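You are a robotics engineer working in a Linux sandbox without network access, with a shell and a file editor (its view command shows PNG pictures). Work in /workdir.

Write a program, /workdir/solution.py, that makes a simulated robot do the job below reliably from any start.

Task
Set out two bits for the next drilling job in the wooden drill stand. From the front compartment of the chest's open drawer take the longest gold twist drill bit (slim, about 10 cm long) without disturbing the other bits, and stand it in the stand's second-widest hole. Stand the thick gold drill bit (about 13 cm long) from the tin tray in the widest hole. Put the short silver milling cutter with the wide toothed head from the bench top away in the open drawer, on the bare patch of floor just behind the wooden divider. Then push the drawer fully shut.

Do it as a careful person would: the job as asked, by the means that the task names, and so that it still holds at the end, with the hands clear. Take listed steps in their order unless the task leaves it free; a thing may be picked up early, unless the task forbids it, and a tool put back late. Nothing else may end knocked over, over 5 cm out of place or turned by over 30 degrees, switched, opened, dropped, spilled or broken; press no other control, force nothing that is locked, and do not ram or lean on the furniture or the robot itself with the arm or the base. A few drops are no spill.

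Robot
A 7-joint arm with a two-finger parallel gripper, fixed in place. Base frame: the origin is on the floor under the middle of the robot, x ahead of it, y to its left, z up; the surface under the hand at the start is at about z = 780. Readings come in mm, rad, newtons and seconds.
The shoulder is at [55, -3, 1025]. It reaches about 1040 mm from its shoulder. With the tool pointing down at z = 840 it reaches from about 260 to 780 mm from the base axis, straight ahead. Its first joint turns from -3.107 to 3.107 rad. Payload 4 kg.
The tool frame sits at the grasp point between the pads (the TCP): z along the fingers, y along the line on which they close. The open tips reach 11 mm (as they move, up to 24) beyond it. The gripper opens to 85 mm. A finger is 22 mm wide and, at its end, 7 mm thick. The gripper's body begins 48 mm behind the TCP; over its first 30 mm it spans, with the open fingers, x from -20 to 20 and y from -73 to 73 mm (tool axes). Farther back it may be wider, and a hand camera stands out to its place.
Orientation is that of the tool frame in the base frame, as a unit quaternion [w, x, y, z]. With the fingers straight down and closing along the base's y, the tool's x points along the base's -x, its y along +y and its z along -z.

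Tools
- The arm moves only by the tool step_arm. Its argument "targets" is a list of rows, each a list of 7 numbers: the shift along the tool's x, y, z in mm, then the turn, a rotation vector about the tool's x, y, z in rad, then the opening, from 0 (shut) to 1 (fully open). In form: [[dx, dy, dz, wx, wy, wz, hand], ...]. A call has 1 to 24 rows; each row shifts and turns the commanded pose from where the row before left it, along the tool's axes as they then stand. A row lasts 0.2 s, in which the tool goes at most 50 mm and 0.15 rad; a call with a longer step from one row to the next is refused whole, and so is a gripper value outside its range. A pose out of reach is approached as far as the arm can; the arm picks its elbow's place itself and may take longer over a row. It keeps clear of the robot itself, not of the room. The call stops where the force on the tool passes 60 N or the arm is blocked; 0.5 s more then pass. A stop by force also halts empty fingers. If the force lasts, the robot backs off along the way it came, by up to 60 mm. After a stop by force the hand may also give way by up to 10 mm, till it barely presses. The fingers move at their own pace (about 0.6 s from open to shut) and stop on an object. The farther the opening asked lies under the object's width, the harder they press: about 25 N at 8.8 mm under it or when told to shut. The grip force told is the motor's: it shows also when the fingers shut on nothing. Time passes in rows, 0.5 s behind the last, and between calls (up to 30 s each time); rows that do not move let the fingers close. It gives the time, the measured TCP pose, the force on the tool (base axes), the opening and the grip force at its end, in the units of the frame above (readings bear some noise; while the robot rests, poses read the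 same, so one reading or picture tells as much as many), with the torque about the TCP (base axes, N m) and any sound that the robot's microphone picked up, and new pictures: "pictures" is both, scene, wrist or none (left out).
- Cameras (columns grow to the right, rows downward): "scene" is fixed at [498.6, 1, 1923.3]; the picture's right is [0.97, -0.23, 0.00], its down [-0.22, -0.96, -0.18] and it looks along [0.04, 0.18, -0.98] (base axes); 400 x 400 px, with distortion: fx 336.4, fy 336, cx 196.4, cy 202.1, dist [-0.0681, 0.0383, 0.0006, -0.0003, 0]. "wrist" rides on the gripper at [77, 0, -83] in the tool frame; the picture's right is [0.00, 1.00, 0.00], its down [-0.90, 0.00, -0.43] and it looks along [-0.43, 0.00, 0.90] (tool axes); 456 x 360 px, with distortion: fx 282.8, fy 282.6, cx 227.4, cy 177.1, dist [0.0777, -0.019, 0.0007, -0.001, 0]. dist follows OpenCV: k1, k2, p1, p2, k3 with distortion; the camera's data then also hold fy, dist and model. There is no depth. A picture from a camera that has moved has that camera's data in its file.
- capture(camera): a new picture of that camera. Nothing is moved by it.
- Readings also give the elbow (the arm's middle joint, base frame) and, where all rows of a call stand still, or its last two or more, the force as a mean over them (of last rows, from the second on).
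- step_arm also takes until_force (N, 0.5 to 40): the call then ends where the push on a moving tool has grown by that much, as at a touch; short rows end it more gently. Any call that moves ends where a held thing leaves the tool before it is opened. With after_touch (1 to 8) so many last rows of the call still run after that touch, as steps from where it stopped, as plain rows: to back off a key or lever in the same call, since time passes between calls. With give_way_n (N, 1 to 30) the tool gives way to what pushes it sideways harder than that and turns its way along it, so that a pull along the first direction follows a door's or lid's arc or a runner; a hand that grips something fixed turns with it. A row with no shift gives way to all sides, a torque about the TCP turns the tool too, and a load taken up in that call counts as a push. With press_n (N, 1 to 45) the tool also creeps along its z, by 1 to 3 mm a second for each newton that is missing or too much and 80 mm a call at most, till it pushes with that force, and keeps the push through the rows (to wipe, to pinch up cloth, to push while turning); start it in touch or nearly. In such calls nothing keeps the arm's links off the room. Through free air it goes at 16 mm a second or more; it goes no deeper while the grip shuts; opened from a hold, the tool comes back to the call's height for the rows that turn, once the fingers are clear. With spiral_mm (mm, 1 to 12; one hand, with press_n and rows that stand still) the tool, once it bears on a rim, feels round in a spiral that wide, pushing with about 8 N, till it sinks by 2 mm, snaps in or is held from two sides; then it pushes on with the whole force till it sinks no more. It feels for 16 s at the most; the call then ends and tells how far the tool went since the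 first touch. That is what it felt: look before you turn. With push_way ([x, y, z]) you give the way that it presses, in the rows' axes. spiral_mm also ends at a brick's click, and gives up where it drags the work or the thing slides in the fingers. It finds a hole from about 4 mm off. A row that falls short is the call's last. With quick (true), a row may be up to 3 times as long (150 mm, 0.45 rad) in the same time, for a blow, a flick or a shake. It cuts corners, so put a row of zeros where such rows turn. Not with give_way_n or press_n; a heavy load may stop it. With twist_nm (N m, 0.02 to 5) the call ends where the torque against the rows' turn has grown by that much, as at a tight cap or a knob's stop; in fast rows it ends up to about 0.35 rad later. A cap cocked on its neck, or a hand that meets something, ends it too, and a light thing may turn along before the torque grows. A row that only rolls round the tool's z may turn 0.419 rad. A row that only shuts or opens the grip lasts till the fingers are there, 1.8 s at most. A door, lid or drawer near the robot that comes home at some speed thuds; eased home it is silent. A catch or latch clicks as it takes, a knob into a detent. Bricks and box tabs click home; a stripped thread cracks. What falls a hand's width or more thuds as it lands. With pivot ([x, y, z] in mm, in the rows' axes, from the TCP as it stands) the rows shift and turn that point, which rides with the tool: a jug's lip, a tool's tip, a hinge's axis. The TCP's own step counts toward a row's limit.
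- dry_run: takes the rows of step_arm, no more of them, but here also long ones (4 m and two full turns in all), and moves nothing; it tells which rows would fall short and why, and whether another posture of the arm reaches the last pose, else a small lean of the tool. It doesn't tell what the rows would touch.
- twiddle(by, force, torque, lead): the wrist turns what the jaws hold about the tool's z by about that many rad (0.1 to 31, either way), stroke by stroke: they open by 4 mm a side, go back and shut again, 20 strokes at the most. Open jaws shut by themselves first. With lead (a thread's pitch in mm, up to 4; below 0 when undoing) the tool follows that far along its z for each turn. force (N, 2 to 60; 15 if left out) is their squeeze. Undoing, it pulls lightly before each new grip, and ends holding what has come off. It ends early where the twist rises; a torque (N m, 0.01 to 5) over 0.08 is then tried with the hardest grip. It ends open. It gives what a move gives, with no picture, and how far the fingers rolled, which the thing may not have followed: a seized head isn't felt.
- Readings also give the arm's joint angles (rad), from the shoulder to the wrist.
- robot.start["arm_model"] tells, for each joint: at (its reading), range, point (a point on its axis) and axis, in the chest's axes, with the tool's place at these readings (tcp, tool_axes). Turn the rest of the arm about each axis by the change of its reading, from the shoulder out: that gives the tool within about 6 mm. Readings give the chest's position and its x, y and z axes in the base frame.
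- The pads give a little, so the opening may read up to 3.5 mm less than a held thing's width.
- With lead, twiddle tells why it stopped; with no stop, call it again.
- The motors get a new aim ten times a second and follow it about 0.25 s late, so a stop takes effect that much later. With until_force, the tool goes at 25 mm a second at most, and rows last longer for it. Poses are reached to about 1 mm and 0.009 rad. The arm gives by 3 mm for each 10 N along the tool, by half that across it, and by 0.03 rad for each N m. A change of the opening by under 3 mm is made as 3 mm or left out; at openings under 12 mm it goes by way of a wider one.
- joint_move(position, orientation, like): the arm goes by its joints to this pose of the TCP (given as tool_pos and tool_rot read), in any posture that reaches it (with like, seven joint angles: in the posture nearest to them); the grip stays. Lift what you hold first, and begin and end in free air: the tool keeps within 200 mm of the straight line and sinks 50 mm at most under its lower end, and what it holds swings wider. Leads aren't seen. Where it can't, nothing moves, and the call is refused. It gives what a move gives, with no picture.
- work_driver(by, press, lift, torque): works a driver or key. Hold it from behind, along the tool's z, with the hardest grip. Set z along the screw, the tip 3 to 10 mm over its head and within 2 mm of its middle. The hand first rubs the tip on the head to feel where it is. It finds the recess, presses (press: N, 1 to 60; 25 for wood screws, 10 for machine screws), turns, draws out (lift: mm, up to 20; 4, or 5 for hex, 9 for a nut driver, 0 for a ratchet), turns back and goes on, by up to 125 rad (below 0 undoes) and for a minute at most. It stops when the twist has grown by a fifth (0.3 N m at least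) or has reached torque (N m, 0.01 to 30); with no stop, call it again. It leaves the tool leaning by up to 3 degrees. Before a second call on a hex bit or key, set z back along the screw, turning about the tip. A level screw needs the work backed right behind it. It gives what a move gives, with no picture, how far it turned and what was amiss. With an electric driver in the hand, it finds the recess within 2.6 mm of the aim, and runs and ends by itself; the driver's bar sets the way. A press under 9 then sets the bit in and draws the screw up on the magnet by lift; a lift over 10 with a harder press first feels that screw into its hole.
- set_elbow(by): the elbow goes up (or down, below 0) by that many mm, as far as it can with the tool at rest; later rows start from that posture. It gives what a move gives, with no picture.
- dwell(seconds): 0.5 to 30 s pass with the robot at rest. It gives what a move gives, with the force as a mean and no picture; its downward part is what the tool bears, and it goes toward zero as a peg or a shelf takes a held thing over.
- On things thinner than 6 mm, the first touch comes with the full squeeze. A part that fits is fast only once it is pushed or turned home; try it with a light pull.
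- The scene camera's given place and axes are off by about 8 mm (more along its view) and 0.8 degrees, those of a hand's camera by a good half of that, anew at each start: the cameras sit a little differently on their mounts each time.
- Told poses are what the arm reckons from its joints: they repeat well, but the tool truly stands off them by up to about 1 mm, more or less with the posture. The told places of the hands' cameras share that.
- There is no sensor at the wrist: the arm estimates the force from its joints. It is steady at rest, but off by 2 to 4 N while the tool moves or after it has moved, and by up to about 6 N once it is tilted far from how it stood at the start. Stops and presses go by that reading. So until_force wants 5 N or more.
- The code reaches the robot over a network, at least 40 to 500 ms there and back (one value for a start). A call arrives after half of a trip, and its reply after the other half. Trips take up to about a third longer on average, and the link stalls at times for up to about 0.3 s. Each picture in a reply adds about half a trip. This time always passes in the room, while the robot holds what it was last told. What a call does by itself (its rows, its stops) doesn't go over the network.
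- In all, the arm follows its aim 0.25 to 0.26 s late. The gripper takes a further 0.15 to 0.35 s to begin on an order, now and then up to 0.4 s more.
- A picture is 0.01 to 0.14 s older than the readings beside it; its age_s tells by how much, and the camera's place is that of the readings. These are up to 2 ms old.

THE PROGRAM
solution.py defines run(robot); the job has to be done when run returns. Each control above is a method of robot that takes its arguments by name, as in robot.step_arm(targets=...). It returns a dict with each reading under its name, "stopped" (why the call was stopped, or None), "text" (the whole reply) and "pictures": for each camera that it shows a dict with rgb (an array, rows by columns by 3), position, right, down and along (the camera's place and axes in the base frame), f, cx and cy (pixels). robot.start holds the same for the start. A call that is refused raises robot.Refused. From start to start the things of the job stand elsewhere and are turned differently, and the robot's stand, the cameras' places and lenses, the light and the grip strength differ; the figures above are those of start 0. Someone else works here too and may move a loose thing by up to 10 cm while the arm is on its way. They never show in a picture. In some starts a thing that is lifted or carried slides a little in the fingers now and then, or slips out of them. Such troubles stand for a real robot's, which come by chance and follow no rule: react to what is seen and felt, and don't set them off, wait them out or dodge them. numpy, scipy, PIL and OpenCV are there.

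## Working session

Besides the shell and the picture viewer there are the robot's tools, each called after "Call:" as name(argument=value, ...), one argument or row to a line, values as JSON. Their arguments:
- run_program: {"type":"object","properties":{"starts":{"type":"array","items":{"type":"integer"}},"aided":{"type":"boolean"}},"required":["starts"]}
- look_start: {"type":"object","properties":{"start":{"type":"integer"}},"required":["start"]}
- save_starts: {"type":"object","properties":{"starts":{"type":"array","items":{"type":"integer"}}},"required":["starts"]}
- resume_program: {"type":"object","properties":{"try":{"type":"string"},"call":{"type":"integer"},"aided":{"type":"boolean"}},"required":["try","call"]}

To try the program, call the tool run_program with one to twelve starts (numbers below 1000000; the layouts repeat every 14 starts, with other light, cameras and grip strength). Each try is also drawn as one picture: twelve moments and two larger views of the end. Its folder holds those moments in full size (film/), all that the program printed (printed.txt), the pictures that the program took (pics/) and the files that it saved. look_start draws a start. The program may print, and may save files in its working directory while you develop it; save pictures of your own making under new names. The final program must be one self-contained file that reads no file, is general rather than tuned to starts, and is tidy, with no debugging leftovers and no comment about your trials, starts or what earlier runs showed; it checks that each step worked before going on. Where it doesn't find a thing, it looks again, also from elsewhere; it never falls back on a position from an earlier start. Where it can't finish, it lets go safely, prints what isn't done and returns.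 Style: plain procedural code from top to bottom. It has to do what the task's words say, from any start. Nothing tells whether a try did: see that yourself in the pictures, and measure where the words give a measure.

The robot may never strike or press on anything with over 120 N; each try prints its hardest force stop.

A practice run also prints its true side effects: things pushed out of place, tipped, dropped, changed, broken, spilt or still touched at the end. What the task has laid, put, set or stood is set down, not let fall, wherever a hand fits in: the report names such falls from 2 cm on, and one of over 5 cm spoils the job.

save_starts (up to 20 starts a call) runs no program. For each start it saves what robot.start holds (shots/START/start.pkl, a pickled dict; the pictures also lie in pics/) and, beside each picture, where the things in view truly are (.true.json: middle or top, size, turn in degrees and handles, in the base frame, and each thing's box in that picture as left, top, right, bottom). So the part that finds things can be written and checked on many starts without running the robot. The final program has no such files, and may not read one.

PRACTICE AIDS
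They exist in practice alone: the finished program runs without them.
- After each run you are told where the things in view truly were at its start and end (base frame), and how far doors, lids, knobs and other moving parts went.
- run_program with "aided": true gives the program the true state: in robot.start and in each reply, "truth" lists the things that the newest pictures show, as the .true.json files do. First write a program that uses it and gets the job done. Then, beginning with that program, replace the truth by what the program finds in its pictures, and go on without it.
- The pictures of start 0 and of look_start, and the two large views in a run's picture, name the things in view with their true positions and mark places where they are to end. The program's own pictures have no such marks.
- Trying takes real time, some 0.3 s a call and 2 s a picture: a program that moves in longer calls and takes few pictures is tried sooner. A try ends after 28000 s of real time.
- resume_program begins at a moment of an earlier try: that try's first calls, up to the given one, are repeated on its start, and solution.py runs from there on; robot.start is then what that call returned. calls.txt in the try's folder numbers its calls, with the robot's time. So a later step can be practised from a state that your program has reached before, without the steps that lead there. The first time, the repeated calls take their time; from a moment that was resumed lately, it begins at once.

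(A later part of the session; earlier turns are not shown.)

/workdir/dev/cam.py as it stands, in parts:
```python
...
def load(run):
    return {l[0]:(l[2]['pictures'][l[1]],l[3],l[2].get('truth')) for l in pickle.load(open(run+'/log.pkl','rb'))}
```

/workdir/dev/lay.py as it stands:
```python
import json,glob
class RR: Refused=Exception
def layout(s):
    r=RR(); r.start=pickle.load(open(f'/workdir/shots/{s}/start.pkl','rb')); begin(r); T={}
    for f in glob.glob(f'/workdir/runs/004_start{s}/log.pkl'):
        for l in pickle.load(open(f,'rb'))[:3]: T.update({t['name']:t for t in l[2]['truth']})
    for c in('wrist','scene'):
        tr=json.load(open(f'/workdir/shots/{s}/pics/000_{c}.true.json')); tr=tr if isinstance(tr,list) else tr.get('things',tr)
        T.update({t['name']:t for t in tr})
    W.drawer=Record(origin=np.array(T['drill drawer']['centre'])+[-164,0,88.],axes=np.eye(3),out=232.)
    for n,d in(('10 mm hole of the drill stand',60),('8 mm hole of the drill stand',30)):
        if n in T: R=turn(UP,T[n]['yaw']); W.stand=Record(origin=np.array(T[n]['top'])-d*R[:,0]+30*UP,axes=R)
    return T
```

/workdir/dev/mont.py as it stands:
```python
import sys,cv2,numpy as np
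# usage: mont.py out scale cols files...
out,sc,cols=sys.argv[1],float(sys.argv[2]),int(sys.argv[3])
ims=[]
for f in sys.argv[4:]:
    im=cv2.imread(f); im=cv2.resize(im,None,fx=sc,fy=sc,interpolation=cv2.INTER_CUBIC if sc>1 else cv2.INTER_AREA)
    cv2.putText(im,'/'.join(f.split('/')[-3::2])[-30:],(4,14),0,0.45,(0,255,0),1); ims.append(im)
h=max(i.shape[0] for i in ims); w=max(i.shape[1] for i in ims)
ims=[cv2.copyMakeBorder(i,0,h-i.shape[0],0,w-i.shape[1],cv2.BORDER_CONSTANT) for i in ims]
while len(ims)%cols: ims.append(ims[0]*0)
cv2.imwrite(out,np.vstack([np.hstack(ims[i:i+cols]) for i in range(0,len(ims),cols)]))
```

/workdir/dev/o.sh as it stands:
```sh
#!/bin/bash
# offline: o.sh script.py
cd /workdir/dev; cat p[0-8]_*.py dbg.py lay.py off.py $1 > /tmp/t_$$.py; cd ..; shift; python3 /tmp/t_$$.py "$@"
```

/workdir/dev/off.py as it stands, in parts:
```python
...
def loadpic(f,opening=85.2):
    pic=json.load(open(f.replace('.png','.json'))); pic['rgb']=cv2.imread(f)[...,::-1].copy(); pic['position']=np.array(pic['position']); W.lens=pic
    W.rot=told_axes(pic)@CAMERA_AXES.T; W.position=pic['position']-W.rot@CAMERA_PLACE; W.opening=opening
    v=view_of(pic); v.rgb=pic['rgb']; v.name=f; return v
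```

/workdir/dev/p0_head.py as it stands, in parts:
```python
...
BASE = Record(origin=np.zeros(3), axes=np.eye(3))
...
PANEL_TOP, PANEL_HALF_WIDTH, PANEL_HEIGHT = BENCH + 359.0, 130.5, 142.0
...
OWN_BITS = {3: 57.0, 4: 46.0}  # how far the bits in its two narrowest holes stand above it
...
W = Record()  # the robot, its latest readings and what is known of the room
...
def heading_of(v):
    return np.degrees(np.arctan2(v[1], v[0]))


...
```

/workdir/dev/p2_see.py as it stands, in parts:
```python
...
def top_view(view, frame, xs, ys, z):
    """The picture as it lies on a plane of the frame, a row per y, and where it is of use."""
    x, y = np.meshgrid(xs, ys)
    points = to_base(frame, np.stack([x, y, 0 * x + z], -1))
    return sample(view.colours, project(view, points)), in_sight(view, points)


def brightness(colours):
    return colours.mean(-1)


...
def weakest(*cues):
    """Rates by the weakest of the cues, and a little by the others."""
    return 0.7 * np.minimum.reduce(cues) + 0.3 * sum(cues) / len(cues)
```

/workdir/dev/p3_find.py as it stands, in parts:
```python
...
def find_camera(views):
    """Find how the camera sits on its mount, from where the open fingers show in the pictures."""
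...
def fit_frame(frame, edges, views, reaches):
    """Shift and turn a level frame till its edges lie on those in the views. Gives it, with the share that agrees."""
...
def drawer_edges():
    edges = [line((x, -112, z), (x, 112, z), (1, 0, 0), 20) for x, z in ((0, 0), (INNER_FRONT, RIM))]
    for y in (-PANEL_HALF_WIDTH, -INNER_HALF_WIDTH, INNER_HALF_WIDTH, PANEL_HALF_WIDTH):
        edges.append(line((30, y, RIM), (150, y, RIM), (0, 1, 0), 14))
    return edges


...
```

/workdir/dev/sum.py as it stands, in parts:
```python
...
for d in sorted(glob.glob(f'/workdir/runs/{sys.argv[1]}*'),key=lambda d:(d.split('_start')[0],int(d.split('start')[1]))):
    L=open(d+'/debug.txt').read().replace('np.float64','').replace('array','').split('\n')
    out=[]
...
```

View /workdir/dev/tmp.png

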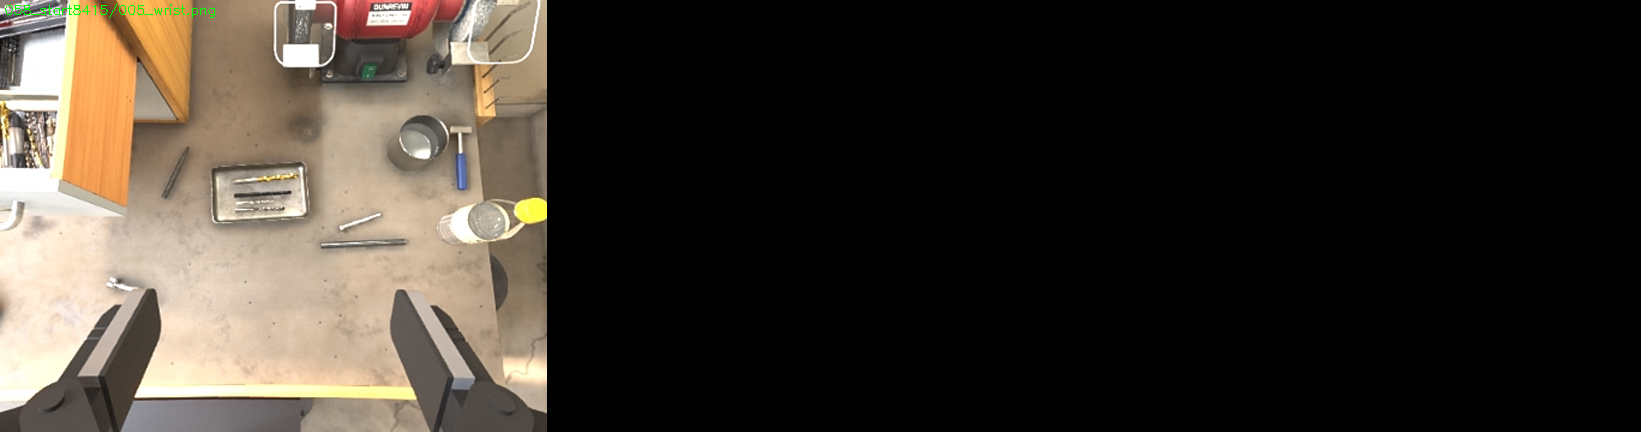

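```bash
cd /workdir; python3 dev/mont.py dev/tmp.png 1.2 3 runs/058_start8415/pics/0{08,12,15,18,22,26}_wrist.png
```

```text
(no output)
```

View /workdir/dev/tmp.png

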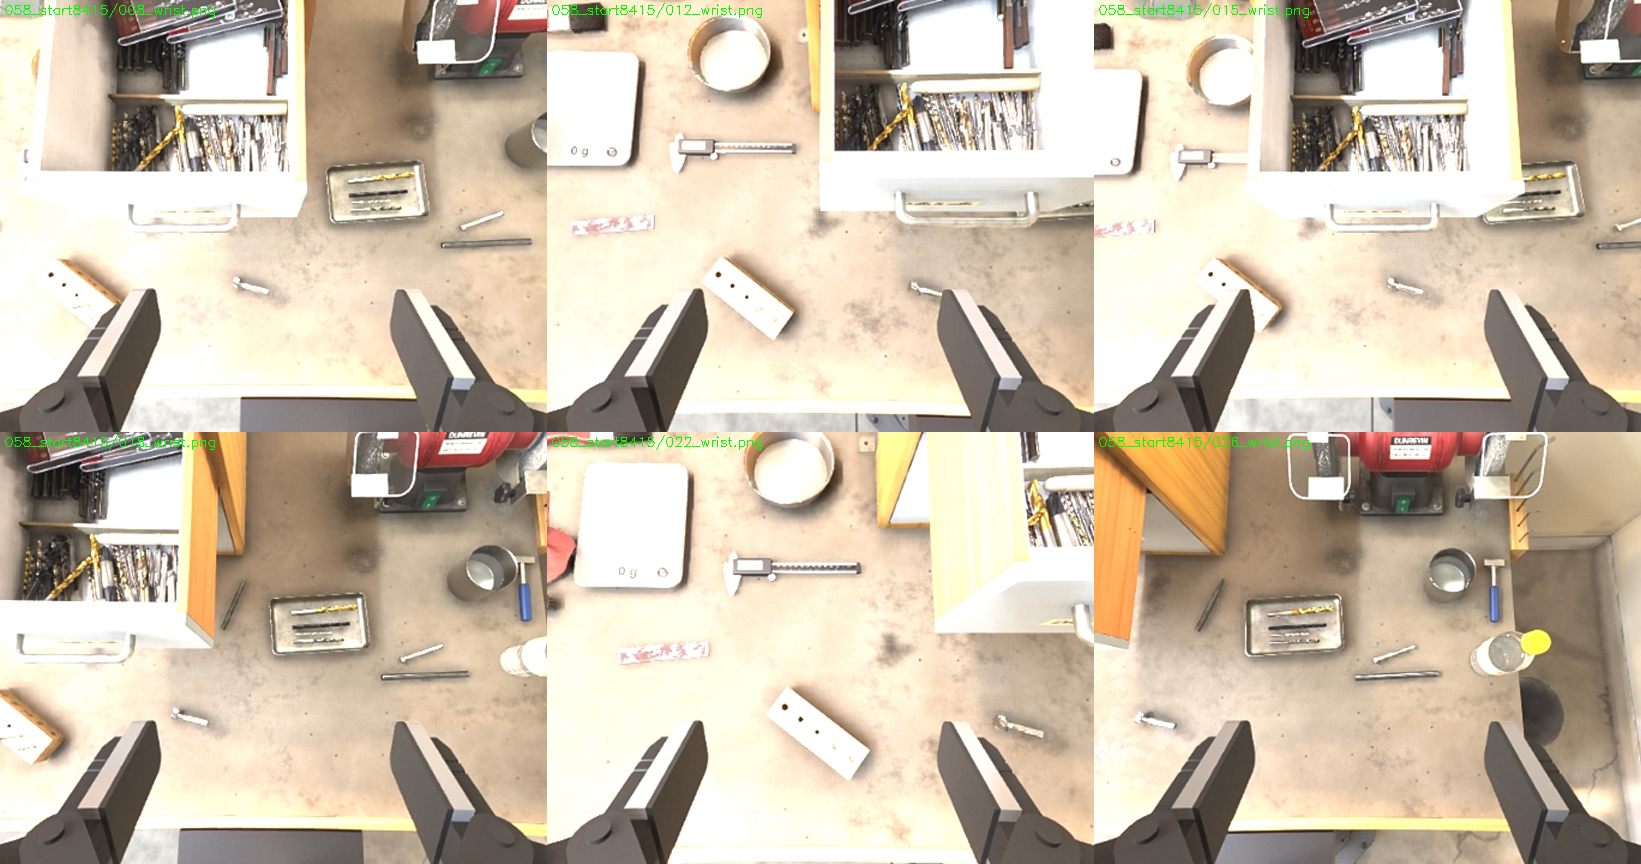

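```bash
cd /workdir; cat > dev/t49.py <<'EOF'
import os,sys,re
DR={0:(475,200),1:(475,250),2:(475,200),3:(475,250),4:(475,200),5:(475,250),6:(475,150),7:(475,150),8:(525,150),9:(475,250),10:(475,100),11:(525,150),12:(525,150),13:(525,250)}
runs={}
for run in sorted(glob.glob('/workdir/runs/0[2-5]*_start*')):
    n=int(os.path.basename(run)[:3])
    if len(glob.glob(run+'/pics/*_wrist.png'))>=7 and n>=29 and n not in(39,51,52,53,54,57): runs[int(run.split('start')[1])]=run
out={}
for s,run in sorted(runs.items())[int(sys.argv[1])::2]:
    W.drawer=None; W.held=None; W.standing=dict(OWN_BITS)
    fs=sorted(glob.glob(run+'/pics/*_wrist.png'))
    views=[loadpic(f) for f in fs[1:4]]; find_camera(views)
    tops=[]
    for v in views:
        step=1.5; border,half=int(145/step)+1,int(200/step); grid=np.arange(-half-border,half+border+1)*step
        c=np.array([520,v.origin[1],PANEL_TOP])
        col,us=top_view(v,Record(origin=c,axes=BASE.axes),grid,grid,0.0)
        tops.append((c,col.astype(np.float16),us))
    # reference pose: fit from the layout's value
    f0=Record(origin=np.array([*DR[s%14],PANEL_TOP],float),axes=np.eye(3))
    f,sh=max((fit_frame(f0,drawer_edges(),[v],(6,4,2)) for v in views),key=lambda t:t[1])
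    out[s]=(tops,f.origin,heading_of(f.axes[:,0]),sh)
    print(s,f.origin-f0.origin,round(heading_of(f.axes[:,0]),1),round(sh,2),flush=True)
pickle.dump(out,open(f'/tmp/tops{sys.argv[1]}.pkl','wb'))
EOF
(dev/o.sh t49.py 0 > /tmp/a0.txt & dev/o.sh t49.py 1 > /tmp/a1.txt; wait); cat /tmp/a0.txt /tmp/a1.txt | sort -n | awk '{printf "%s | ", $0} NR%3==0{print ""}'
```

```text
0 [ 0.07 -0.81  0.  ] 0.0 0.89 | 1 [-1.09 -0.36  0.  ] 0.7 1.0 | 2 [-1.88 -1.12  0.  ] -0.2 0.94 | 
3 [-3.54  2.14  0.  ] 0.1 0.98 | 4 [-1.33  0.71  0.  ] -0.1 1.0 | 5 [-0.88 -0.92  0.  ] 0.2 0.98 | 
6 [-0.47  2.08  0.  ] -0.2 0.82 | 7 [-3.86 -0.32  0.  ] 0.2 0.84 | 8 [-5.38  1.97  0.  ] 0.0 0.9 | 
9 [-0.79 -1.26  0.  ] 0.3 1.0 | 10 [-3.38 -1.51  0.  ] -0.1 0.92 | 11 [-1.35 -2.25  0.  ] -0.1 0.93 | 
12 [-1.97  0.34  0.  ] 0.0 0.89 | 13 [-2.48  0.71  0.  ] -0.2 0.84 | 100 [-3.14 -0.95  0.  ] 0.1 0.87 | 
101 [-4.35 -0.57  0.  ] -0.1 1.0 | 102 [-4.44 -1.32  0.  ] -0.2 1.0 | 103 [-2.09  0.34  0.  ] 0.1 1.0 | 
104 [ 0.4  -0.71  0.  ] 0.1 0.92 | 105 [-1.42  1.69  0.  ] -0.4 0.8 | 106 [-3.07 -0.91  0.  ] 0.0 0.93 | 
107 [-2.7  -1.83  0.  ] 0.1 0.96 | 108 [-1.08 -1.76  0.  ] 0.1 0.97 | 200 [-3.39  0.46  0.  ] -0.0 0.96 | 
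201 [-1.68 -1.49  0.  ] 0.1 1.0 | 202 [-1.77  1.09  0.  ] -0.2 0.89 | 203 [-0.62 -1.48  0.  ] -0.1 0.92 | 
204 [ 0.17 -1.01  0.  ] 0.3 0.89 | 205 [-2.59  0.82  0.  ] 0.1 0.91 | 206 [-1.43  0.23  0.  ] -0.1 0.93 | 
207 [-0.26 -2.06  0.  ] 0.3 0.96 | 208 [-2.54  1.61  0.  ] -0.0 0.88 | 209 [-3.86  1.19  0.  ] 0.1 0.95 | 
210 [-0.89 -0.45  0.  ] -0.2 0.94 | 211 [-2.44  0.76  0.  ] -0.1 1.0 | 212 [-0.3  -1.47  0.  ] -0.1 0.96 | 
213 [-1.97  3.67  0.  ] -0.5 0.79 | 216 [-2.24 -0.38  0.  ] -0.2 1.0 | 220 [-1.19  1.55  0.  ] -0.1 0.95 | 
308 [-3.52 -0.04  0.  ] 0.0 0.95 | 309 [-2.36 -1.08  0.  ] -0.1 0.95 | 310 [-3.29 -0.04  0.  ] 0.2 0.81 | 
311 [-0.72 -1.54  0.  ] -0.0 1.0 | 312 [-2.39  0.31  0.  ] -0.0 1.0 | 313 [ 0.04 -0.75  0.  ] 0.2 1.0 | 
314 [-1.45  0.28  0.  ] -0.2 0.82 | 315 [ 1.34 -2.28  0.  ] -1.0 0.84 | 316 [ 0.31 -0.61  0.  ] 0.3 0.89 | 
317 [-0.93 -0.06  0.  ] 0.1 1.0 | 320 [0.74 2.98 0.  ] -0.6 0.84 | 321 [-0.75 -1.92  0.  ] -0.1 0.89 | 
4200 [-3.24  1.01  0.  ] 0.0 0.86 | 4201 [-1.8  -0.98  0.  ] 0.0 0.95 | 4202 [-1.53 -0.8   0.  ] 0.1 0.71 | 
4203 [-2.09 -0.45  0.  ] -0.1 1.0 | 4204 [-0.82 -0.36  0.  ] -0.1 1.0 | 4205 [-3.47 -0.51  0.  ] -0.2 1.0 | 
4206 [-4.62  2.13  0.  ] 0.1 1.0 | 4207 [-0.54  0.17  0.  ] -0.3 0.8 | 4210 [-0.    0.66  0.  ] -0.1 0.95 | 
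4211 [-5.26  0.99  0.  ] -0.2 0.97 | 4212 [-0.77 -1.4   0.  ] 0.2 1.0 | 4213 [ 1.92 -0.3   0.  ] 0.3 0.88 | 
5600 [-2.21  0.65  0.  ] 0.1 0.89 | 5601 [-2.27  0.03  0.  ] -0.0 0.98 | 5602 [-2.6  -1.29  0.  ] 0.2 1.0 | 
5603 [-2.67 -1.58  0.  ] -0.1 0.84 | 5604 [-4.24  0.38  0.  ] -0.2 0.98 | 5605 [-1.61 -0.58  0.  ] -0.2 1.0 | 
5606 [-1.8  0.1  0. ] 0.1 0.92 | 5607 [-3.08 -1.41  0.  ] -0.0 1.0 | 5608 [-4.85  0.22  0.  ] -0.1 1.0 | 
5609 [-0.5   1.42  0.  ] -0.4 0.72 | 5610 [-3.72  0.07  0.  ] -0.1 0.95 | 5611 [-2.04 -0.25  0.  ] 0.1 0.93 | 
7002 [-1.57 -0.62  0.  ] 0.3 0.96 | 7004 [-1.69  0.1   0.  ] 0.1 0.96 | 7020 [ 0.45 -2.49  0.  ] 0.1 1.0 | 
7021 [-1.94 -2.42  0.  ] -0.2 1.0 | 7034 [-3.95  1.52  0.  ] -0.1 0.9 | 7058 [-1.94 -0.48  0.  ] -0.0 1.0 | 
7061 [-2.44 -0.78  0.  ] -0.2 1.0 | 7064 [-4.17  0.14  0.  ] -0.2 0.97 | 7068 [-4.26 -0.34  0.  ] -0.5 0.97 | 
8412 [-0.71  0.75  0.  ] 0.0 0.96 | 8413 [-3.65 -0.31  0.  ] -0.1 0.93 | 8414 [ 0.1  -0.37  0.  ] -0.2 1.0 | 
8415 [-3.76  0.57  0.  ] -0.1 0.71 | 8416 [-4.05 -0.68  0.  ] -0.0 0.86 | 8417 [-0.89  1.32  0.  ] 0.1 0.89 | 
8418 [-2.96  0.13  0.  ] -0.0 1.0 | 8419 [-1.56  0.27  0.  ] -0.2 1.0 | 8420 [-2.25 -1.02  0.  ] 0.0 0.8 | 
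8421 [-2.47 -1.66  0.  ] -0.0 0.92 | 8422 [-2.18  1.22  0.  ] 0.1 0.85 | 8425 [-3.94  0.58  0.  ] 0.2 0.94 | 
```

```bash
cd /workdir; cat > dev/t50.py <<'EOF'
import os,sys
D=pickle.load(open(f'/tmp/tops{sys.argv[1]}.pkl','rb'))
step=1.5; border,half=int(145/step)+1,int(200/step)
def plain(k):
    def f(col):
        g=brightness(col); return g-k*np.sqrt(np.hypot(*np.gradient(g,step)))
    return f
def rough(k,sg):
    def f(col):
        g=brightness(col); return g-k*np.abs(g-gaussian_filter(g,sg))
    return f
F={'b':brightness,'p1':plain(1.0),'p2.5':plain(2.5),'r2':rough(2,2),'r4':rough(4,2)}
def parts(mean):
    for s in (-1,1):
        yield (sorted((0,115*s)),sorted((121*s,129*s)),sorted((132*s,140*s)),sorted((110*s,118*s)))
def old(mean):
    c=[]
    for half,rim,out,ins in parts(mean):
        top=mean(1,21,*half); c+=[top-mean(-9,-1,*half),top-mean(24,34,*half),mean(5,120,*rim)-mean(5,120,*out)]
    return weakest(*np.minimum(c,0.4))
def A(mean,w=0.15):
    c=[];x=0
    for half,rim,out,ins in parts(mean):
        top=mean(1,21,*half); beh=mean(24,34,*half)
        c+=[top-beh, 2*mean(25,120,*rim)-mean(25,120,*out)-mean(25,120,*ins)]
        x=x+np.clip(top-mean(-9,-1,*half),-0.4,0.4)
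    return weakest(*np.minimum(c,0.4))+w*x
def B(mean):
    c=[]
    for half,rim,out,ins in parts(mean):
        top=mean(1,21,*half); beh=mean(24,34,*half)
        c+=[top-beh, 2*mean(25,120,*rim)-mean(25,120,*out)-mean(25,120,*ins), 2*top-beh-mean(-9,-1,*half)]
    return weakest(*np.minimum(c,0.4))
def C(mean):
    c=[]
    for half,rim,out,ins in parts(mean):
        top=mean(1,21,*half); r=mean(25,120,*rim)
        c+=[top-mean(-9,-1,*half),top-mean(24,34,*half),r-mean(25,120,*out),r-mean(25,120,*ins)]
    return np.mean(np.clip(c,-0.6,0.3),0)
def E(mean):
    c=[];a=[]
    for half,rim,out,ins in parts(mean):
        top=mean(1,21,*half); r=mean(25,120,*rim)
        a+=[top-mean(24,34,*half)]
        c+=[top-mean(-9,-1,*half),r-mean(25,120,*out),r-mean(25,120,*ins)]
    return weakest(*np.minimum(a,0.4),np.mean(np.clip(c,-0.4,0.4),0)*2)
def G(mean):
    c=[];a=[]
    for half,rim,out,ins in parts(mean):
        top=mean(1,21,*half); r=mean(25,120,*rim)
        a+=[top-mean(24,34,*half)]
        c+=[top-mean(-9,-1,*half),r-mean(25,120,*out),r-mean(25,120,*ins)]
    return 0.5*np.minimum(np.minimum(*a),0.5)+np.mean(np.clip(c,-0.4,0.3),0)
P={'old':old,'A':A,'A.3':lambda m:A(m,0.3),'B':B,'C':C,'E':E,'G':G}
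res={}
for s,(tops,o,hd,sh) in D.items():
    for fn,feat in F.items():
        best={k:[-9,-9,-9,0] for k in P}
        for c,col,us in tops:
            image=feat(col.astype(np.float32)); image=np.where(us,image-np.median(image[us]),0).astype(np.float32)
            sums=cv2.integral(image,sdepth=cv2.CV_32F); memo={}
            def mean(*box):
                if box not in memo:
                    left,right,low,high=(border+int(np.floor(side/step+1.0)) for side in box)
                    corner=lambda r,cc:sums[r:r+2*half+1,cc:cc+2*half+1]
                    memo[box]=(corner(high,right)-corner(low,right)-corner(high,left)+corner(low,left))/max((right-left)*(high-low),1)
                return memo[box]
            X,Y=np.meshgrid(c[0]+step*np.arange(-half,half+1),c[1]+step*np.arange(-half,half+1)); d=np.hypot(X-o[0],Y-o[1])
            for k,f in P.items():
                S=f(mean); b=best[k]
                if (d<6).any(): b[0]=max(b[0],S[d<6].max())
                b[1]=max(b[1],S[d>15].max())
                if S.max()>b[2]: b[2]=S.max(); b[3]=d.flat[S.argmax()]
        for k in P: res.setdefault((fn,k),[]).append((s,*best[k]))
pickle.dump(res,open(f'/tmp/r{sys.argv[1]}.pkl','wb'))
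EOF
cat > dev/rr.py <<'EOF'
import pickle,numpy as np
a,b=(pickle.load(open(f'/tmp/r{i}.pkl','rb')) for i in (0,1))
for k in a:
    R=np.array(a[k]+b[k]); m=R[:,1]-R[:,2]; o=np.argsort(m)[:3]; w=np.argsort(-R[:,4])[:2]
    print('%-5s %-5s'%k,'true min %.2f false max %.2f'%(R[:,1].min(),R[:,2].max()),'margins',[(int(R[i,0]),round(m[i],2)) for i in o],'med %.2f'%np.median(m),'off',[(int(R[i,0]),round(R[i,4],1)) for i in w])
EOF
time (dev/o.sh t50.py 0 & dev/o.sh t50.py 1; wait); python3 dev/rr.py | sed 's/np.float64//g'
```

```text
b     old   true min 0.06 false max 0.19 margins [(8415, (-0.05)), (4202, (0.02)), (4211, (0.03))] med 0.12 off [(8415, (94.0)), (315, (8.2))]
b     A     true min 0.17 false max 0.35 margins [(8415, (-0.07)), (1, (0.0)), (8425, (0.05))] med 0.21 off [(8415, (138.3)), (1, (8.1))]
b     A.3   true min 0.17 false max 0.45 margins [(8415, (-0.11)), (1, (0.0)), (8425, (0.05))] med 0.23 off [(8415, (474.7)), (1, (8.1))]
b     B     true min 0.17 false max 0.28 margins [(8415, (-0.06)), (1, (-0.01)), (8425, (0.05))] med 0.17 off [(8415, (136.8)), (1, (57.5))]
b     C     true min 0.13 false max 0.23 margins [(8415, (-0.04)), (8425, (-0.03)), (4211, (-0.01))] med 0.03 off [(8415, (279.0)), (4211, (30.4))]
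b     E     true min 0.21 false max 0.40 margins [(5610, (-0.0)), (220, (0.0)), (8415, (0.01))] med 0.05 off [(5610, (44.8)), (1, (8.9))]
b     G     true min 0.22 false max 0.43 margins [(6, (-0.04)), (7034, (-0.04)), (8415, (-0.04))] med 0.04 off [(8415, (83.8)), (5610, (43.3))]
p1    old   true min 0.09 false max 0.26 margins [(8415, (-0.06)), (4202, (0.02)), (8412, (0.02))] med 0.12 off [(8415, (95.4)), (1, (10.0))]
p1    A     true min 0.22 false max 0.37 margins [(8425, (-0.09)), (1, (-0.08)), (8415, (-0.03))] med 0.17 off [(8415, (139.8)), (1, (57.6))]
p1    A.3   true min 0.23 false max 0.45 margins [(8425, (-0.09)), (8415, (-0.07)), (1, (-0.06))] med 0.19 off [(8415, (95.3)), (1, (59.5))]
p1    B     true min 0.18 false max 0.33 margins [(1, (-0.09)), (8425, (-0.09)), (8415, (-0.02))] med 0.14 off [(8415, (139.8)), (1, (57.5))]
p1    C     true min 0.15 false max 0.23 margins [(8425, (-0.06)), (4211, (-0.03)), (8415, (-0.03))] med 0.02 off [(216, (110.8)), (8415, (95.3))]
p1    E     true min 0.27 false max 0.40 margins [(8425, (-0.06)), (4211, (-0.04)), (316, (-0.03))] med 0.03 off [(4211, (28.9)), (315, (28.2))]
p1    G     true min 0.34 false max 0.43 margins [(8425, (-0.04)), (4211, (-0.01)), (8415, (-0.01))] med 0.03 off [(8415, (79.5)), (204, (18.4))]
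p2.5  old   true min 0.10 false max 0.25 margins [(8415, (-0.03)), (4211, (-0.01)), (209, (0.0))] med 0.10 off [(209, (11.7)), (4211, (11.0))]
p2.5  A     true min 0.15 false max 0.46 margins [(1, (-0.22)), (8425, (-0.2)), (7021, (-0.17))] med 0.08 off [(4211, (207.6)), (312, (94.8))]
p2.5  A.3   true min 0.19 false max 0.56 margins [(1, (-0.22)), (7021, (-0.21)), (8425, (-0.2))] med 0.08 off [(4211, (210.6)), (312, (95.2))]
p2.5  B     true min 0.10 false max 0.40 margins [(1, (-0.22)), (8425, (-0.18)), (315, (-0.16))] med 0.06 off [(4211, (207.6)), (102, (182.1))]
p2.5  C     true min 0.11 false max 0.25 margins [(8425, (-0.09)), (7021, (-0.08)), (315, (-0.07))] med -0.01 off [(216, (111.1)), (8416, (109.8))]
p2.5  E     true min 0.24 false max 0.41 margins [(8425, (-0.14)), (204, (-0.08)), (316, (-0.07))] med 0.00 off [(216, (110.9)), (7002, (94.9))]
p2.5  G     true min 0.33 false max 0.48 margins [(8425, (-0.09)), (11, (-0.07)), (204, (-0.07))] med -0.01 off [(8418, (95.8)), (7002, (58.7))]
r2    old   true min 0.07 false max 0.25 margins [(8415, (-0.05)), (1, (-0.02)), (4202, (0.01))] med 0.10 off [(8415, (101.2)), (4211, (12.4))]
r2    A     true min 0.18 false max 0.42 margins [(1, (-0.16)), (8425, (-0.1)), (8415, (-0.08))] med 0.16 off [(8415, (157.6)), (1, (57.7))]
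r2    A.3   true min 0.19 false max 0.49 margins [(1, (-0.16)), (8425, (-0.1)), (8415, (-0.09))] med 0.17 off [(8415, (95.3)), (1, (57.9))]
r2    B     true min 0.15 false max 0.37 margins [(1, (-0.16)), (8425, (-0.1)), (8415, (-0.07))] med 0.12 off [(8415, (157.6)), (5607, (113.8))]
r2    C     true min 0.14 false max 0.23 margins [(8425, (-0.05)), (4211, (-0.03)), (8415, (-0.02))] med 0.01 off [(4206, (114.9)), (5607, (113.9))]
r2    E     true min 0.27 false max 0.40 margins [(4211, (-0.05)), (1, (-0.05)), (7002, (-0.04))] med 0.03 off [(4206, (114.9)), (216, (110.7))]
r2    G     true min 0.34 false max 0.42 margins [(8425, (-0.03)), (7002, (-0.01)), (7058, (-0.01))] med 0.03 off [(7002, (60.2)), (5608, (30.1))]
r4    old   true min 0.07 false max 0.23 margins [(8415, (-0.1)), (1, (-0.07)), (4211, (-0.03))] med 0.06 off [(8413, (130.0)), (8415, (102.6))]
r4    A     true min 0.09 false max 0.50 margins [(10, (-0.27)), (1, (-0.26)), (8425, (-0.22))] med 0.06 off [(4211, (258.7)), (8415, (157.7))]
r4    A.3   true min 0.13 false max 0.59 margins [(10, (-0.29)), (1, (-0.27)), (8425, (-0.22))] med 0.08 off [(4211, (165.6)), (8415, (157.7))]
r4    B     true min 0.07 false max 0.40 margins [(1, (-0.25)), (10, (-0.25)), (315, (-0.23))] med 0.03 off [(8415, (157.7)), (1, (131.5))]
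r4    C     true min 0.10 false max 0.24 margins [(8425, (-0.08)), (7021, (-0.08)), (204, (-0.07))] med -0.02 off [(7002, (390.1)), (7004, (154.9))]
r4    E     true min 0.21 false max 0.41 margins [(204, (-0.12)), (1, (-0.11)), (8425, (-0.11))] med -0.01 off [(5607, (114.0)), (105, (112.8))]
r4    G     true min 0.31 false max 0.46 margins [(204, (-0.08)), (7021, (-0.08)), (8425, (-0.08))] med -0.02 off [(8420, (112.6)), (216, (112.3))]
real	0m10.269s
user	0m17.464s
sys	0m2.702s
```

```bash
cd /workdir; python3 - <<'EOF'
s=open('dev/t50.py').read()
a=s.index('def A(mean'); b=s.index('res={}')
new='''
def pieces(mean,n=6):
    ys=np.linspace(-114,114,n+1); return [mean(1,21,a,b) for a,b in zip(ys,ys[1:])]
def H(mean,off=0.15,w=0.5,cap=0.4,n=6):
    c=[]; even=np.ptp(pieces(mean,n),axis=0)
    for half,rim,out,ins in parts(mean):
        top=mean(1,21,*half); c+=[top-mean(-9,-1,*half)+off,top-mean(24,34,*half),mean(5,120,*rim)-mean(5,120,*out)+off]
    return weakest(*np.minimum(c,cap))-w*even
def J(mean,w=0.5,cap=0.4,n=6):
    c=[]; even=np.ptp(pieces(mean,n),axis=0)
    for half,rim,out,ins in parts(mean):
        top=mean(1,21,*half); c+=[top-mean(-9,-1,*half),top-mean(24,34,*half),mean(5,120,*rim)-mean(5,120,*out)]
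    return np.mean(np.clip(c,-0.8,cap),0)-w*even
def K(mean,w=0.5,n=6):
    c=[]; even=np.ptp(pieces(mean,n),axis=0)
    for half,rim,out,ins in parts(mean):
        top=mean(1,21,*half); beh=mean(24,34,*half)
        c+=[top-beh, 2*mean(25,120,*rim)-mean(25,120,*out)-mean(25,120,*ins), 2*top-beh-mean(-9,-1,*half)]
    return weakest(*np.minimum(c,0.4))-w*even
from functools import partial as pt
F={'b':brightness}
P={'old':old,'H0.3':pt(H,off=0,w=0.3),'H0.6':pt(H,off=0,w=0.6),'H1.3':pt(H,off=0.1,w=0.3),'H1.6':pt(H,off=0.1,w=0.6),'H2.3':pt(H,off=0.2,w=0.3),'H2.6':pt(H,off=0.2,w=0.6),'H2.3c':pt(H,off=0.2,w=0.3,cap=0.6),
 'J.2':pt(J,w=0.2),'J.4':pt(J,w=0.4),'J.7':pt(J,w=0.7),'J.4c':pt(J,w=0.4,cap=0.25),'K.3':pt(K,w=0.3),'K.6':pt(K,w=0.6)}
'''
open('dev/t51.py','w').write(s[:a]+new+s[b:])
EOF
time (dev/o.sh t51.py 0 & dev/o.sh t51.py 1; wait); python3 dev/rr.py | sed 's/np.float64//g'
```

```text
b     old   true min 0.06 false max 0.19 margins [(8415, (-0.05)), (4202, (0.02)), (4211, (0.03))] med 0.12 off [(8415, (94.0)), (315, (8.2))]
b     H0.3  true min 0.06 false max 0.18 margins [(8415, (0.01)), (4211, (0.03)), (8422, (0.05))] med 0.17 off [(315, (8.2)), (8415, (7.5))]
b     H0.6  true min 0.06 false max 0.17 margins [(8415, (0.01)), (4211, (0.04)), (8422, (0.05))] med 0.17 off [(315, (8.2)), (8415, (7.5))]
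b     H1.3  true min 0.14 false max 0.27 margins [(8415, (0.01)), (4211, (0.03)), (8, (0.05))] med 0.16 off [(315, (8.2)), (8415, (7.5))]
b     H1.6  true min 0.14 false max 0.26 margins [(8415, (0.01)), (4211, (0.03)), (8422, (0.04))] med 0.16 off [(315, (8.2)), (8415, (7.5))]
b     H2.3  true min 0.23 false max 0.35 margins [(8415, (0.0)), (4211, (0.02)), (8425, (0.03))] med 0.11 off [(7061, (8.7)), (5601, (8.1))]
b     H2.6  true min 0.23 false max 0.34 margins [(8415, (0.0)), (8425, (0.02)), (4211, (0.03))] med 0.11 off [(7061, (8.7)), (5601, (8.1))]
b     H2.3c true min 0.25 false max 0.38 margins [(8415, (0.02)), (4211, (0.03)), (8422, (0.05))] med 0.16 off [(315, (6.8)), (1, (5.9))]
b     J.2   true min 0.18 false max 0.29 margins [(8415, (0.03)), (8422, (0.05)), (8, (0.05))] med 0.09 off [(315, (6.8)), (4210, (5.4))]
b     J.4   true min 0.18 false max 0.29 margins [(8415, (0.03)), (8425, (0.05)), (8422, (0.05))] med 0.09 off [(315, (6.8)), (4210, (5.4))]
b     J.7   true min 0.18 false max 0.29 margins [(8415, (0.04)), (8425, (0.05)), (8, (0.05))] med 0.09 off [(315, (6.8)), (5601, (6.6))]
b     J.4c  true min 0.13 false max 0.21 margins [(8415, (0.02)), (8425, (0.02)), (8, (0.02))] med 0.06 off [(315, (6.8)), (4210, (6.8))]
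b     K.3   true min 0.17 false max 0.24 margins [(8425, (0.03)), (8415, (0.05)), (1, (0.11))] med 0.25 off [(320, (6.6)), (315, (6.2))]
b     K.6   true min 0.17 false max 0.23 margins [(8425, (0.02)), (8415, (0.08)), (5610, (0.14))] med 0.28 off [(320, (6.6)), (315, (6.2))]
real	0m3.097s
user	0m5.638s
sys	0m0.415s
```

```bash
cd /workdir; python3 - <<'EOF'
s=open('dev/t51.py').read()
a=s.index('from functools'); b=s.index('res={}')
new='''
def K2(mean,w=0.6,n=6,cap=0.4,x0=25,fr=0.0,ro=0.0):
    c=[]; even=np.ptp(pieces(mean,n),axis=0); e=0
    for half,rim,out,ins in parts(mean):
        top=mean(1,21,*half); beh=mean(24,34,*half); r=mean(x0,120,*rim)
        c+=[top-beh, 2*r-mean(x0,120,*out)-mean(x0,120,*ins), 2*top-beh-mean(-9,-1,*half)]
        e=e+fr*np.minimum(top-mean(-9,-1,*half),0.3)+ro*np.minimum(r-mean(x0,120,*out),0.3)
    return weakest(*np.minimum(c,cap))-w*even+e
from functools import partial as pt
F={'b':brightness}
P={'old':old,'K':K2,'w1':pt(K2,w=1),'n4':pt(K2,n=4),'c.6':pt(K2,cap=0.6),'c.8':pt(K2,cap=0.8),'x5':pt(K2,x0=5),'fr':pt(K2,fr=0.15),'ro':pt(K2,ro=0.15),'frro':pt(K2,fr=0.15,ro=0.15)}
'''
s=s[:a]+new+s[b:]
s=s.replace("b[1]=max(b[1],S[d>15].max())","b[1]=max(b[1],S[d>15].max())\n                if k=='K' and s in(8425,8415,5610): i=np.where(d>15,S,-9).argmax(); print(s,c[1],round(float(S.flat[i]),2),round(X.flat[i]-o[0]),round(Y.flat[i]-o[1]),'true',S[d<6].max() if (d<6).any() else None)")
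open('dev/t52.py','w').write(s)
EOF
time (dev/o.sh t52.py 0 & dev/o.sh t52.py 1; wait); python3 dev/rr.py | sed 's/np.float64//g'
```

```text
5610 -79.02661243079115 0.03 190 -250 true -0.22873598
5610 149.32615160766562 0.15 4 40 true 0.29297084
5610 380.27702079789583 0.01 133 300 true None
8415 -79.43091338278877 0.03 -29 -306 true None
8415 149.7631203267173 0.08 -5 27 true 0.1720696
8415 379.39711957178747 0.09 -1 79 true 0.021582697
8425 -80.69200945615835 0.04 141 -344 true None
8425 149.38696024738942 0.23 -1 15 true 0.2557976
8425 380.7310400499191 0.02 98 310 true None
b     old   true min 0.06 false max 0.19 margins [(8415, (-0.05)), (4202, (0.02)), (4211, (0.03))] med 0.12 off [(8415, (94.0)), (315, (8.2))]
b     K     true min 0.17 false max 0.23 margins [(8425, (0.02)), (8415, (0.08)), (5610, (0.14))] med 0.28 off [(320, (6.6)), (315, (6.2))]
b     w1    true min 0.17 false max 0.22 margins [(8425, (0.01)), (8415, (0.1)), (1, (0.15))] med 0.28 off [(320, (6.6)), (315, (6.2))]
b     n4    true min 0.17 false max 0.24 margins [(8425, (0.04)), (8415, (0.07)), (5610, (0.13))] med 0.25 off [(320, (6.6)), (315, (6.2))]
b     c.6   true min 0.19 false max 0.27 margins [(8425, (0.02)), (8415, (0.1)), (5610, (0.16))] med 0.34 off [(315, (6.2)), (312, (5.4))]
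b     c.8   true min 0.19 false max 0.30 margins [(8425, (0.01)), (8415, (0.1)), (4211, (0.17))] med 0.34 off [(315, (6.2)), (1, (5.2))]
b     x5    true min 0.16 false max 0.22 margins [(8425, (0.04)), (8415, (0.07)), (4211, (0.16))] med 0.29 off [(320, (6.6)), (315, (6.2))]
b     fr    true min 0.17 false max 0.31 margins [(8425, (0.03)), (8415, (0.04)), (1, (0.15))] med 0.30 off [(320, (6.6)), (315, (6.2))]
b     ro    true min 0.22 false max 0.28 margins [(8425, (0.04)), (8415, (0.1)), (4211, (0.18))] med 0.32 off [(320, (6.6)), (315, (6.2))]
b     frro  true min 0.22 false max 0.35 margins [(8425, (0.04)), (8415, (0.09)), (4211, (0.19))] med 0.36 off [(320, (6.6)), (315, (6.2))]
real	0m3.100s
user	0m5.734s
sys	0m0.396s
```

```bash
cd /workdir; python3 - <<'EOF'
s=open('dev/t51.py').read()
a=s.index('from functools'); b=s.index('res={}')
new='''
def K3(mean,w=0.6,n=6,cap=0.6,x0=5,a=0.5,b=0.5,k=1.0,both=0):
    c=[]; even=np.ptp(pieces(mean,n),axis=0); rims=[]
    for half,rim,out,ins in parts(mean):
        top=mean(1,21,*half); beh=mean(24,34,*half); r=mean(x0,120,*rim)
        rims+=[k*(r-mean(x0,120,*out)+a*(r-mean(25,120,*ins)))]
        c+=[top-beh, top-mean(-9,-1,*half)+b*(top-beh)]
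    if both: rims=[(rims[0]+rims[1])/2]
    return weakest(*np.minimum(c+rims,cap))-w*even
from functools import partial as pt
F={'b':brightness}
P={'old':old}
for a in (0,0.3,0.5,1):
  for b in (0.5,1):
    for both in (0,1): P[f'a{a} b{b} {both}']=pt(K3,a=a,b=b,both=both)
'''
s=s[:a]+new+s[b:]
open('dev/t53.py','w').write(s)
EOF
time (dev/o.sh t53.py 0 & dev/o.sh t53.py 1; wait); python3 dev/rr.py | sed 's/np.float64//g'; python3 dev/mont.py dev/tmp.png 1.2 3 $(ls runs/058_start8425/pics/*_wrist.png | sed -n 2,4p)
```

```text
b     old   true min 0.06 false max 0.19 margins [(8415, (-0.05)), (4202, (0.02)), (4211, (0.03))] med 0.12 off [(8415, (94.0)), (315, (8.2))]
b     a0 b0.5 0 true min 0.11 false max 0.22 margins [(8415, (0.01)), (4211, (0.04)), (8422, (0.05))] med 0.20 off [(315, (8.2)), (207, (6.3))]
b     a0 b0.5 1 true min 0.19 false max 0.25 margins [(8415, (0.03)), (4202, (0.18)), (8425, (0.21))] med 0.28 off [(207, (6.0)), (315, (5.9))]
b     a0 b1 0 true min 0.13 false max 0.22 margins [(8415, (0.01)), (4211, (0.04)), (8422, (0.06))] med 0.20 off [(315, (8.2)), (207, (6.3))]
b     a0 b1 1 true min 0.29 false max 0.30 margins [(8415, (0.11)), (4202, (0.11)), (7002, (0.15))] med 0.27 off [(207, (6.0)), (315, (5.9))]
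b     a0.3 b0.5 0 true min 0.13 false max 0.23 margins [(8415, (0.04)), (8425, (0.09)), (4211, (0.12))] med 0.29 off [(315, (6.8)), (207, (6.3))]
b     a0.3 b0.5 1 true min 0.19 false max 0.25 margins [(8415, (0.03)), (8425, (0.17)), (4202, (0.18))] med 0.28 off [(315, (5.9)), (1, (5.6))]
b     a0.3 b1 0 true min 0.15 false max 0.23 margins [(8415, (0.04)), (8425, (0.09)), (4211, (0.11))] med 0.29 off [(315, (6.8)), (207, (6.3))]
b     a0.3 b1 1 true min 0.30 false max 0.30 margins [(4202, (0.11)), (8415, (0.12)), (7002, (0.15))] med 0.28 off [(207, (6.0)), (315, (5.9))]
b     a0.5 b0.5 0 true min 0.14 false max 0.24 margins [(8415, (0.06)), (8425, (0.11)), (4211, (0.15))] med 0.31 off [(315, (6.2)), (320, (5.4))]
b     a0.5 b0.5 1 true min 0.19 false max 0.25 margins [(8415, (0.03)), (4210, (0.13)), (8425, (0.15))] med 0.28 off [(315, (5.9)), (1, (5.6))]
b     a0.5 b1 0 true min 0.16 false max 0.24 margins [(8415, (0.06)), (8425, (0.11)), (4211, (0.14))] med 0.31 off [(315, (7.6)), (320, (5.4))]
b     a0.5 b1 1 true min 0.30 false max 0.30 margins [(4202, (0.11)), (8415, (0.12)), (4210, (0.13))] med 0.28 off [(207, (6.0)), (315, (5.9))]
b     a1 b0.5 0 true min 0.17 false max 0.24 margins [(8425, (0.06)), (8415, (0.09)), (1, (0.17))] med 0.34 off [(315, (5.9)), (316, (5.4))]
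b     a1 b0.5 1 true min 0.19 false max 0.32 margins [(8415, (0.03)), (4210, (0.07)), (108, (0.09))] med 0.25 off [(8419, (6.5)), (1, (6.4))]
b     a1 b1 0 true min 0.19 false max 0.25 margins [(8425, (0.07)), (8415, (0.09)), (1, (0.17))] med 0.34 off [(315, (5.9)), (316, (5.4))]
b     a1 b1 1 true min 0.31 false max 0.32 margins [(4210, (0.07)), (108, (0.09)), (8425, (0.09))] med 0.24 off [(8419, (6.5)), (1, (6.4))]
real	0m3.524s
user	0m6.579s
sys	0m0.366s
```

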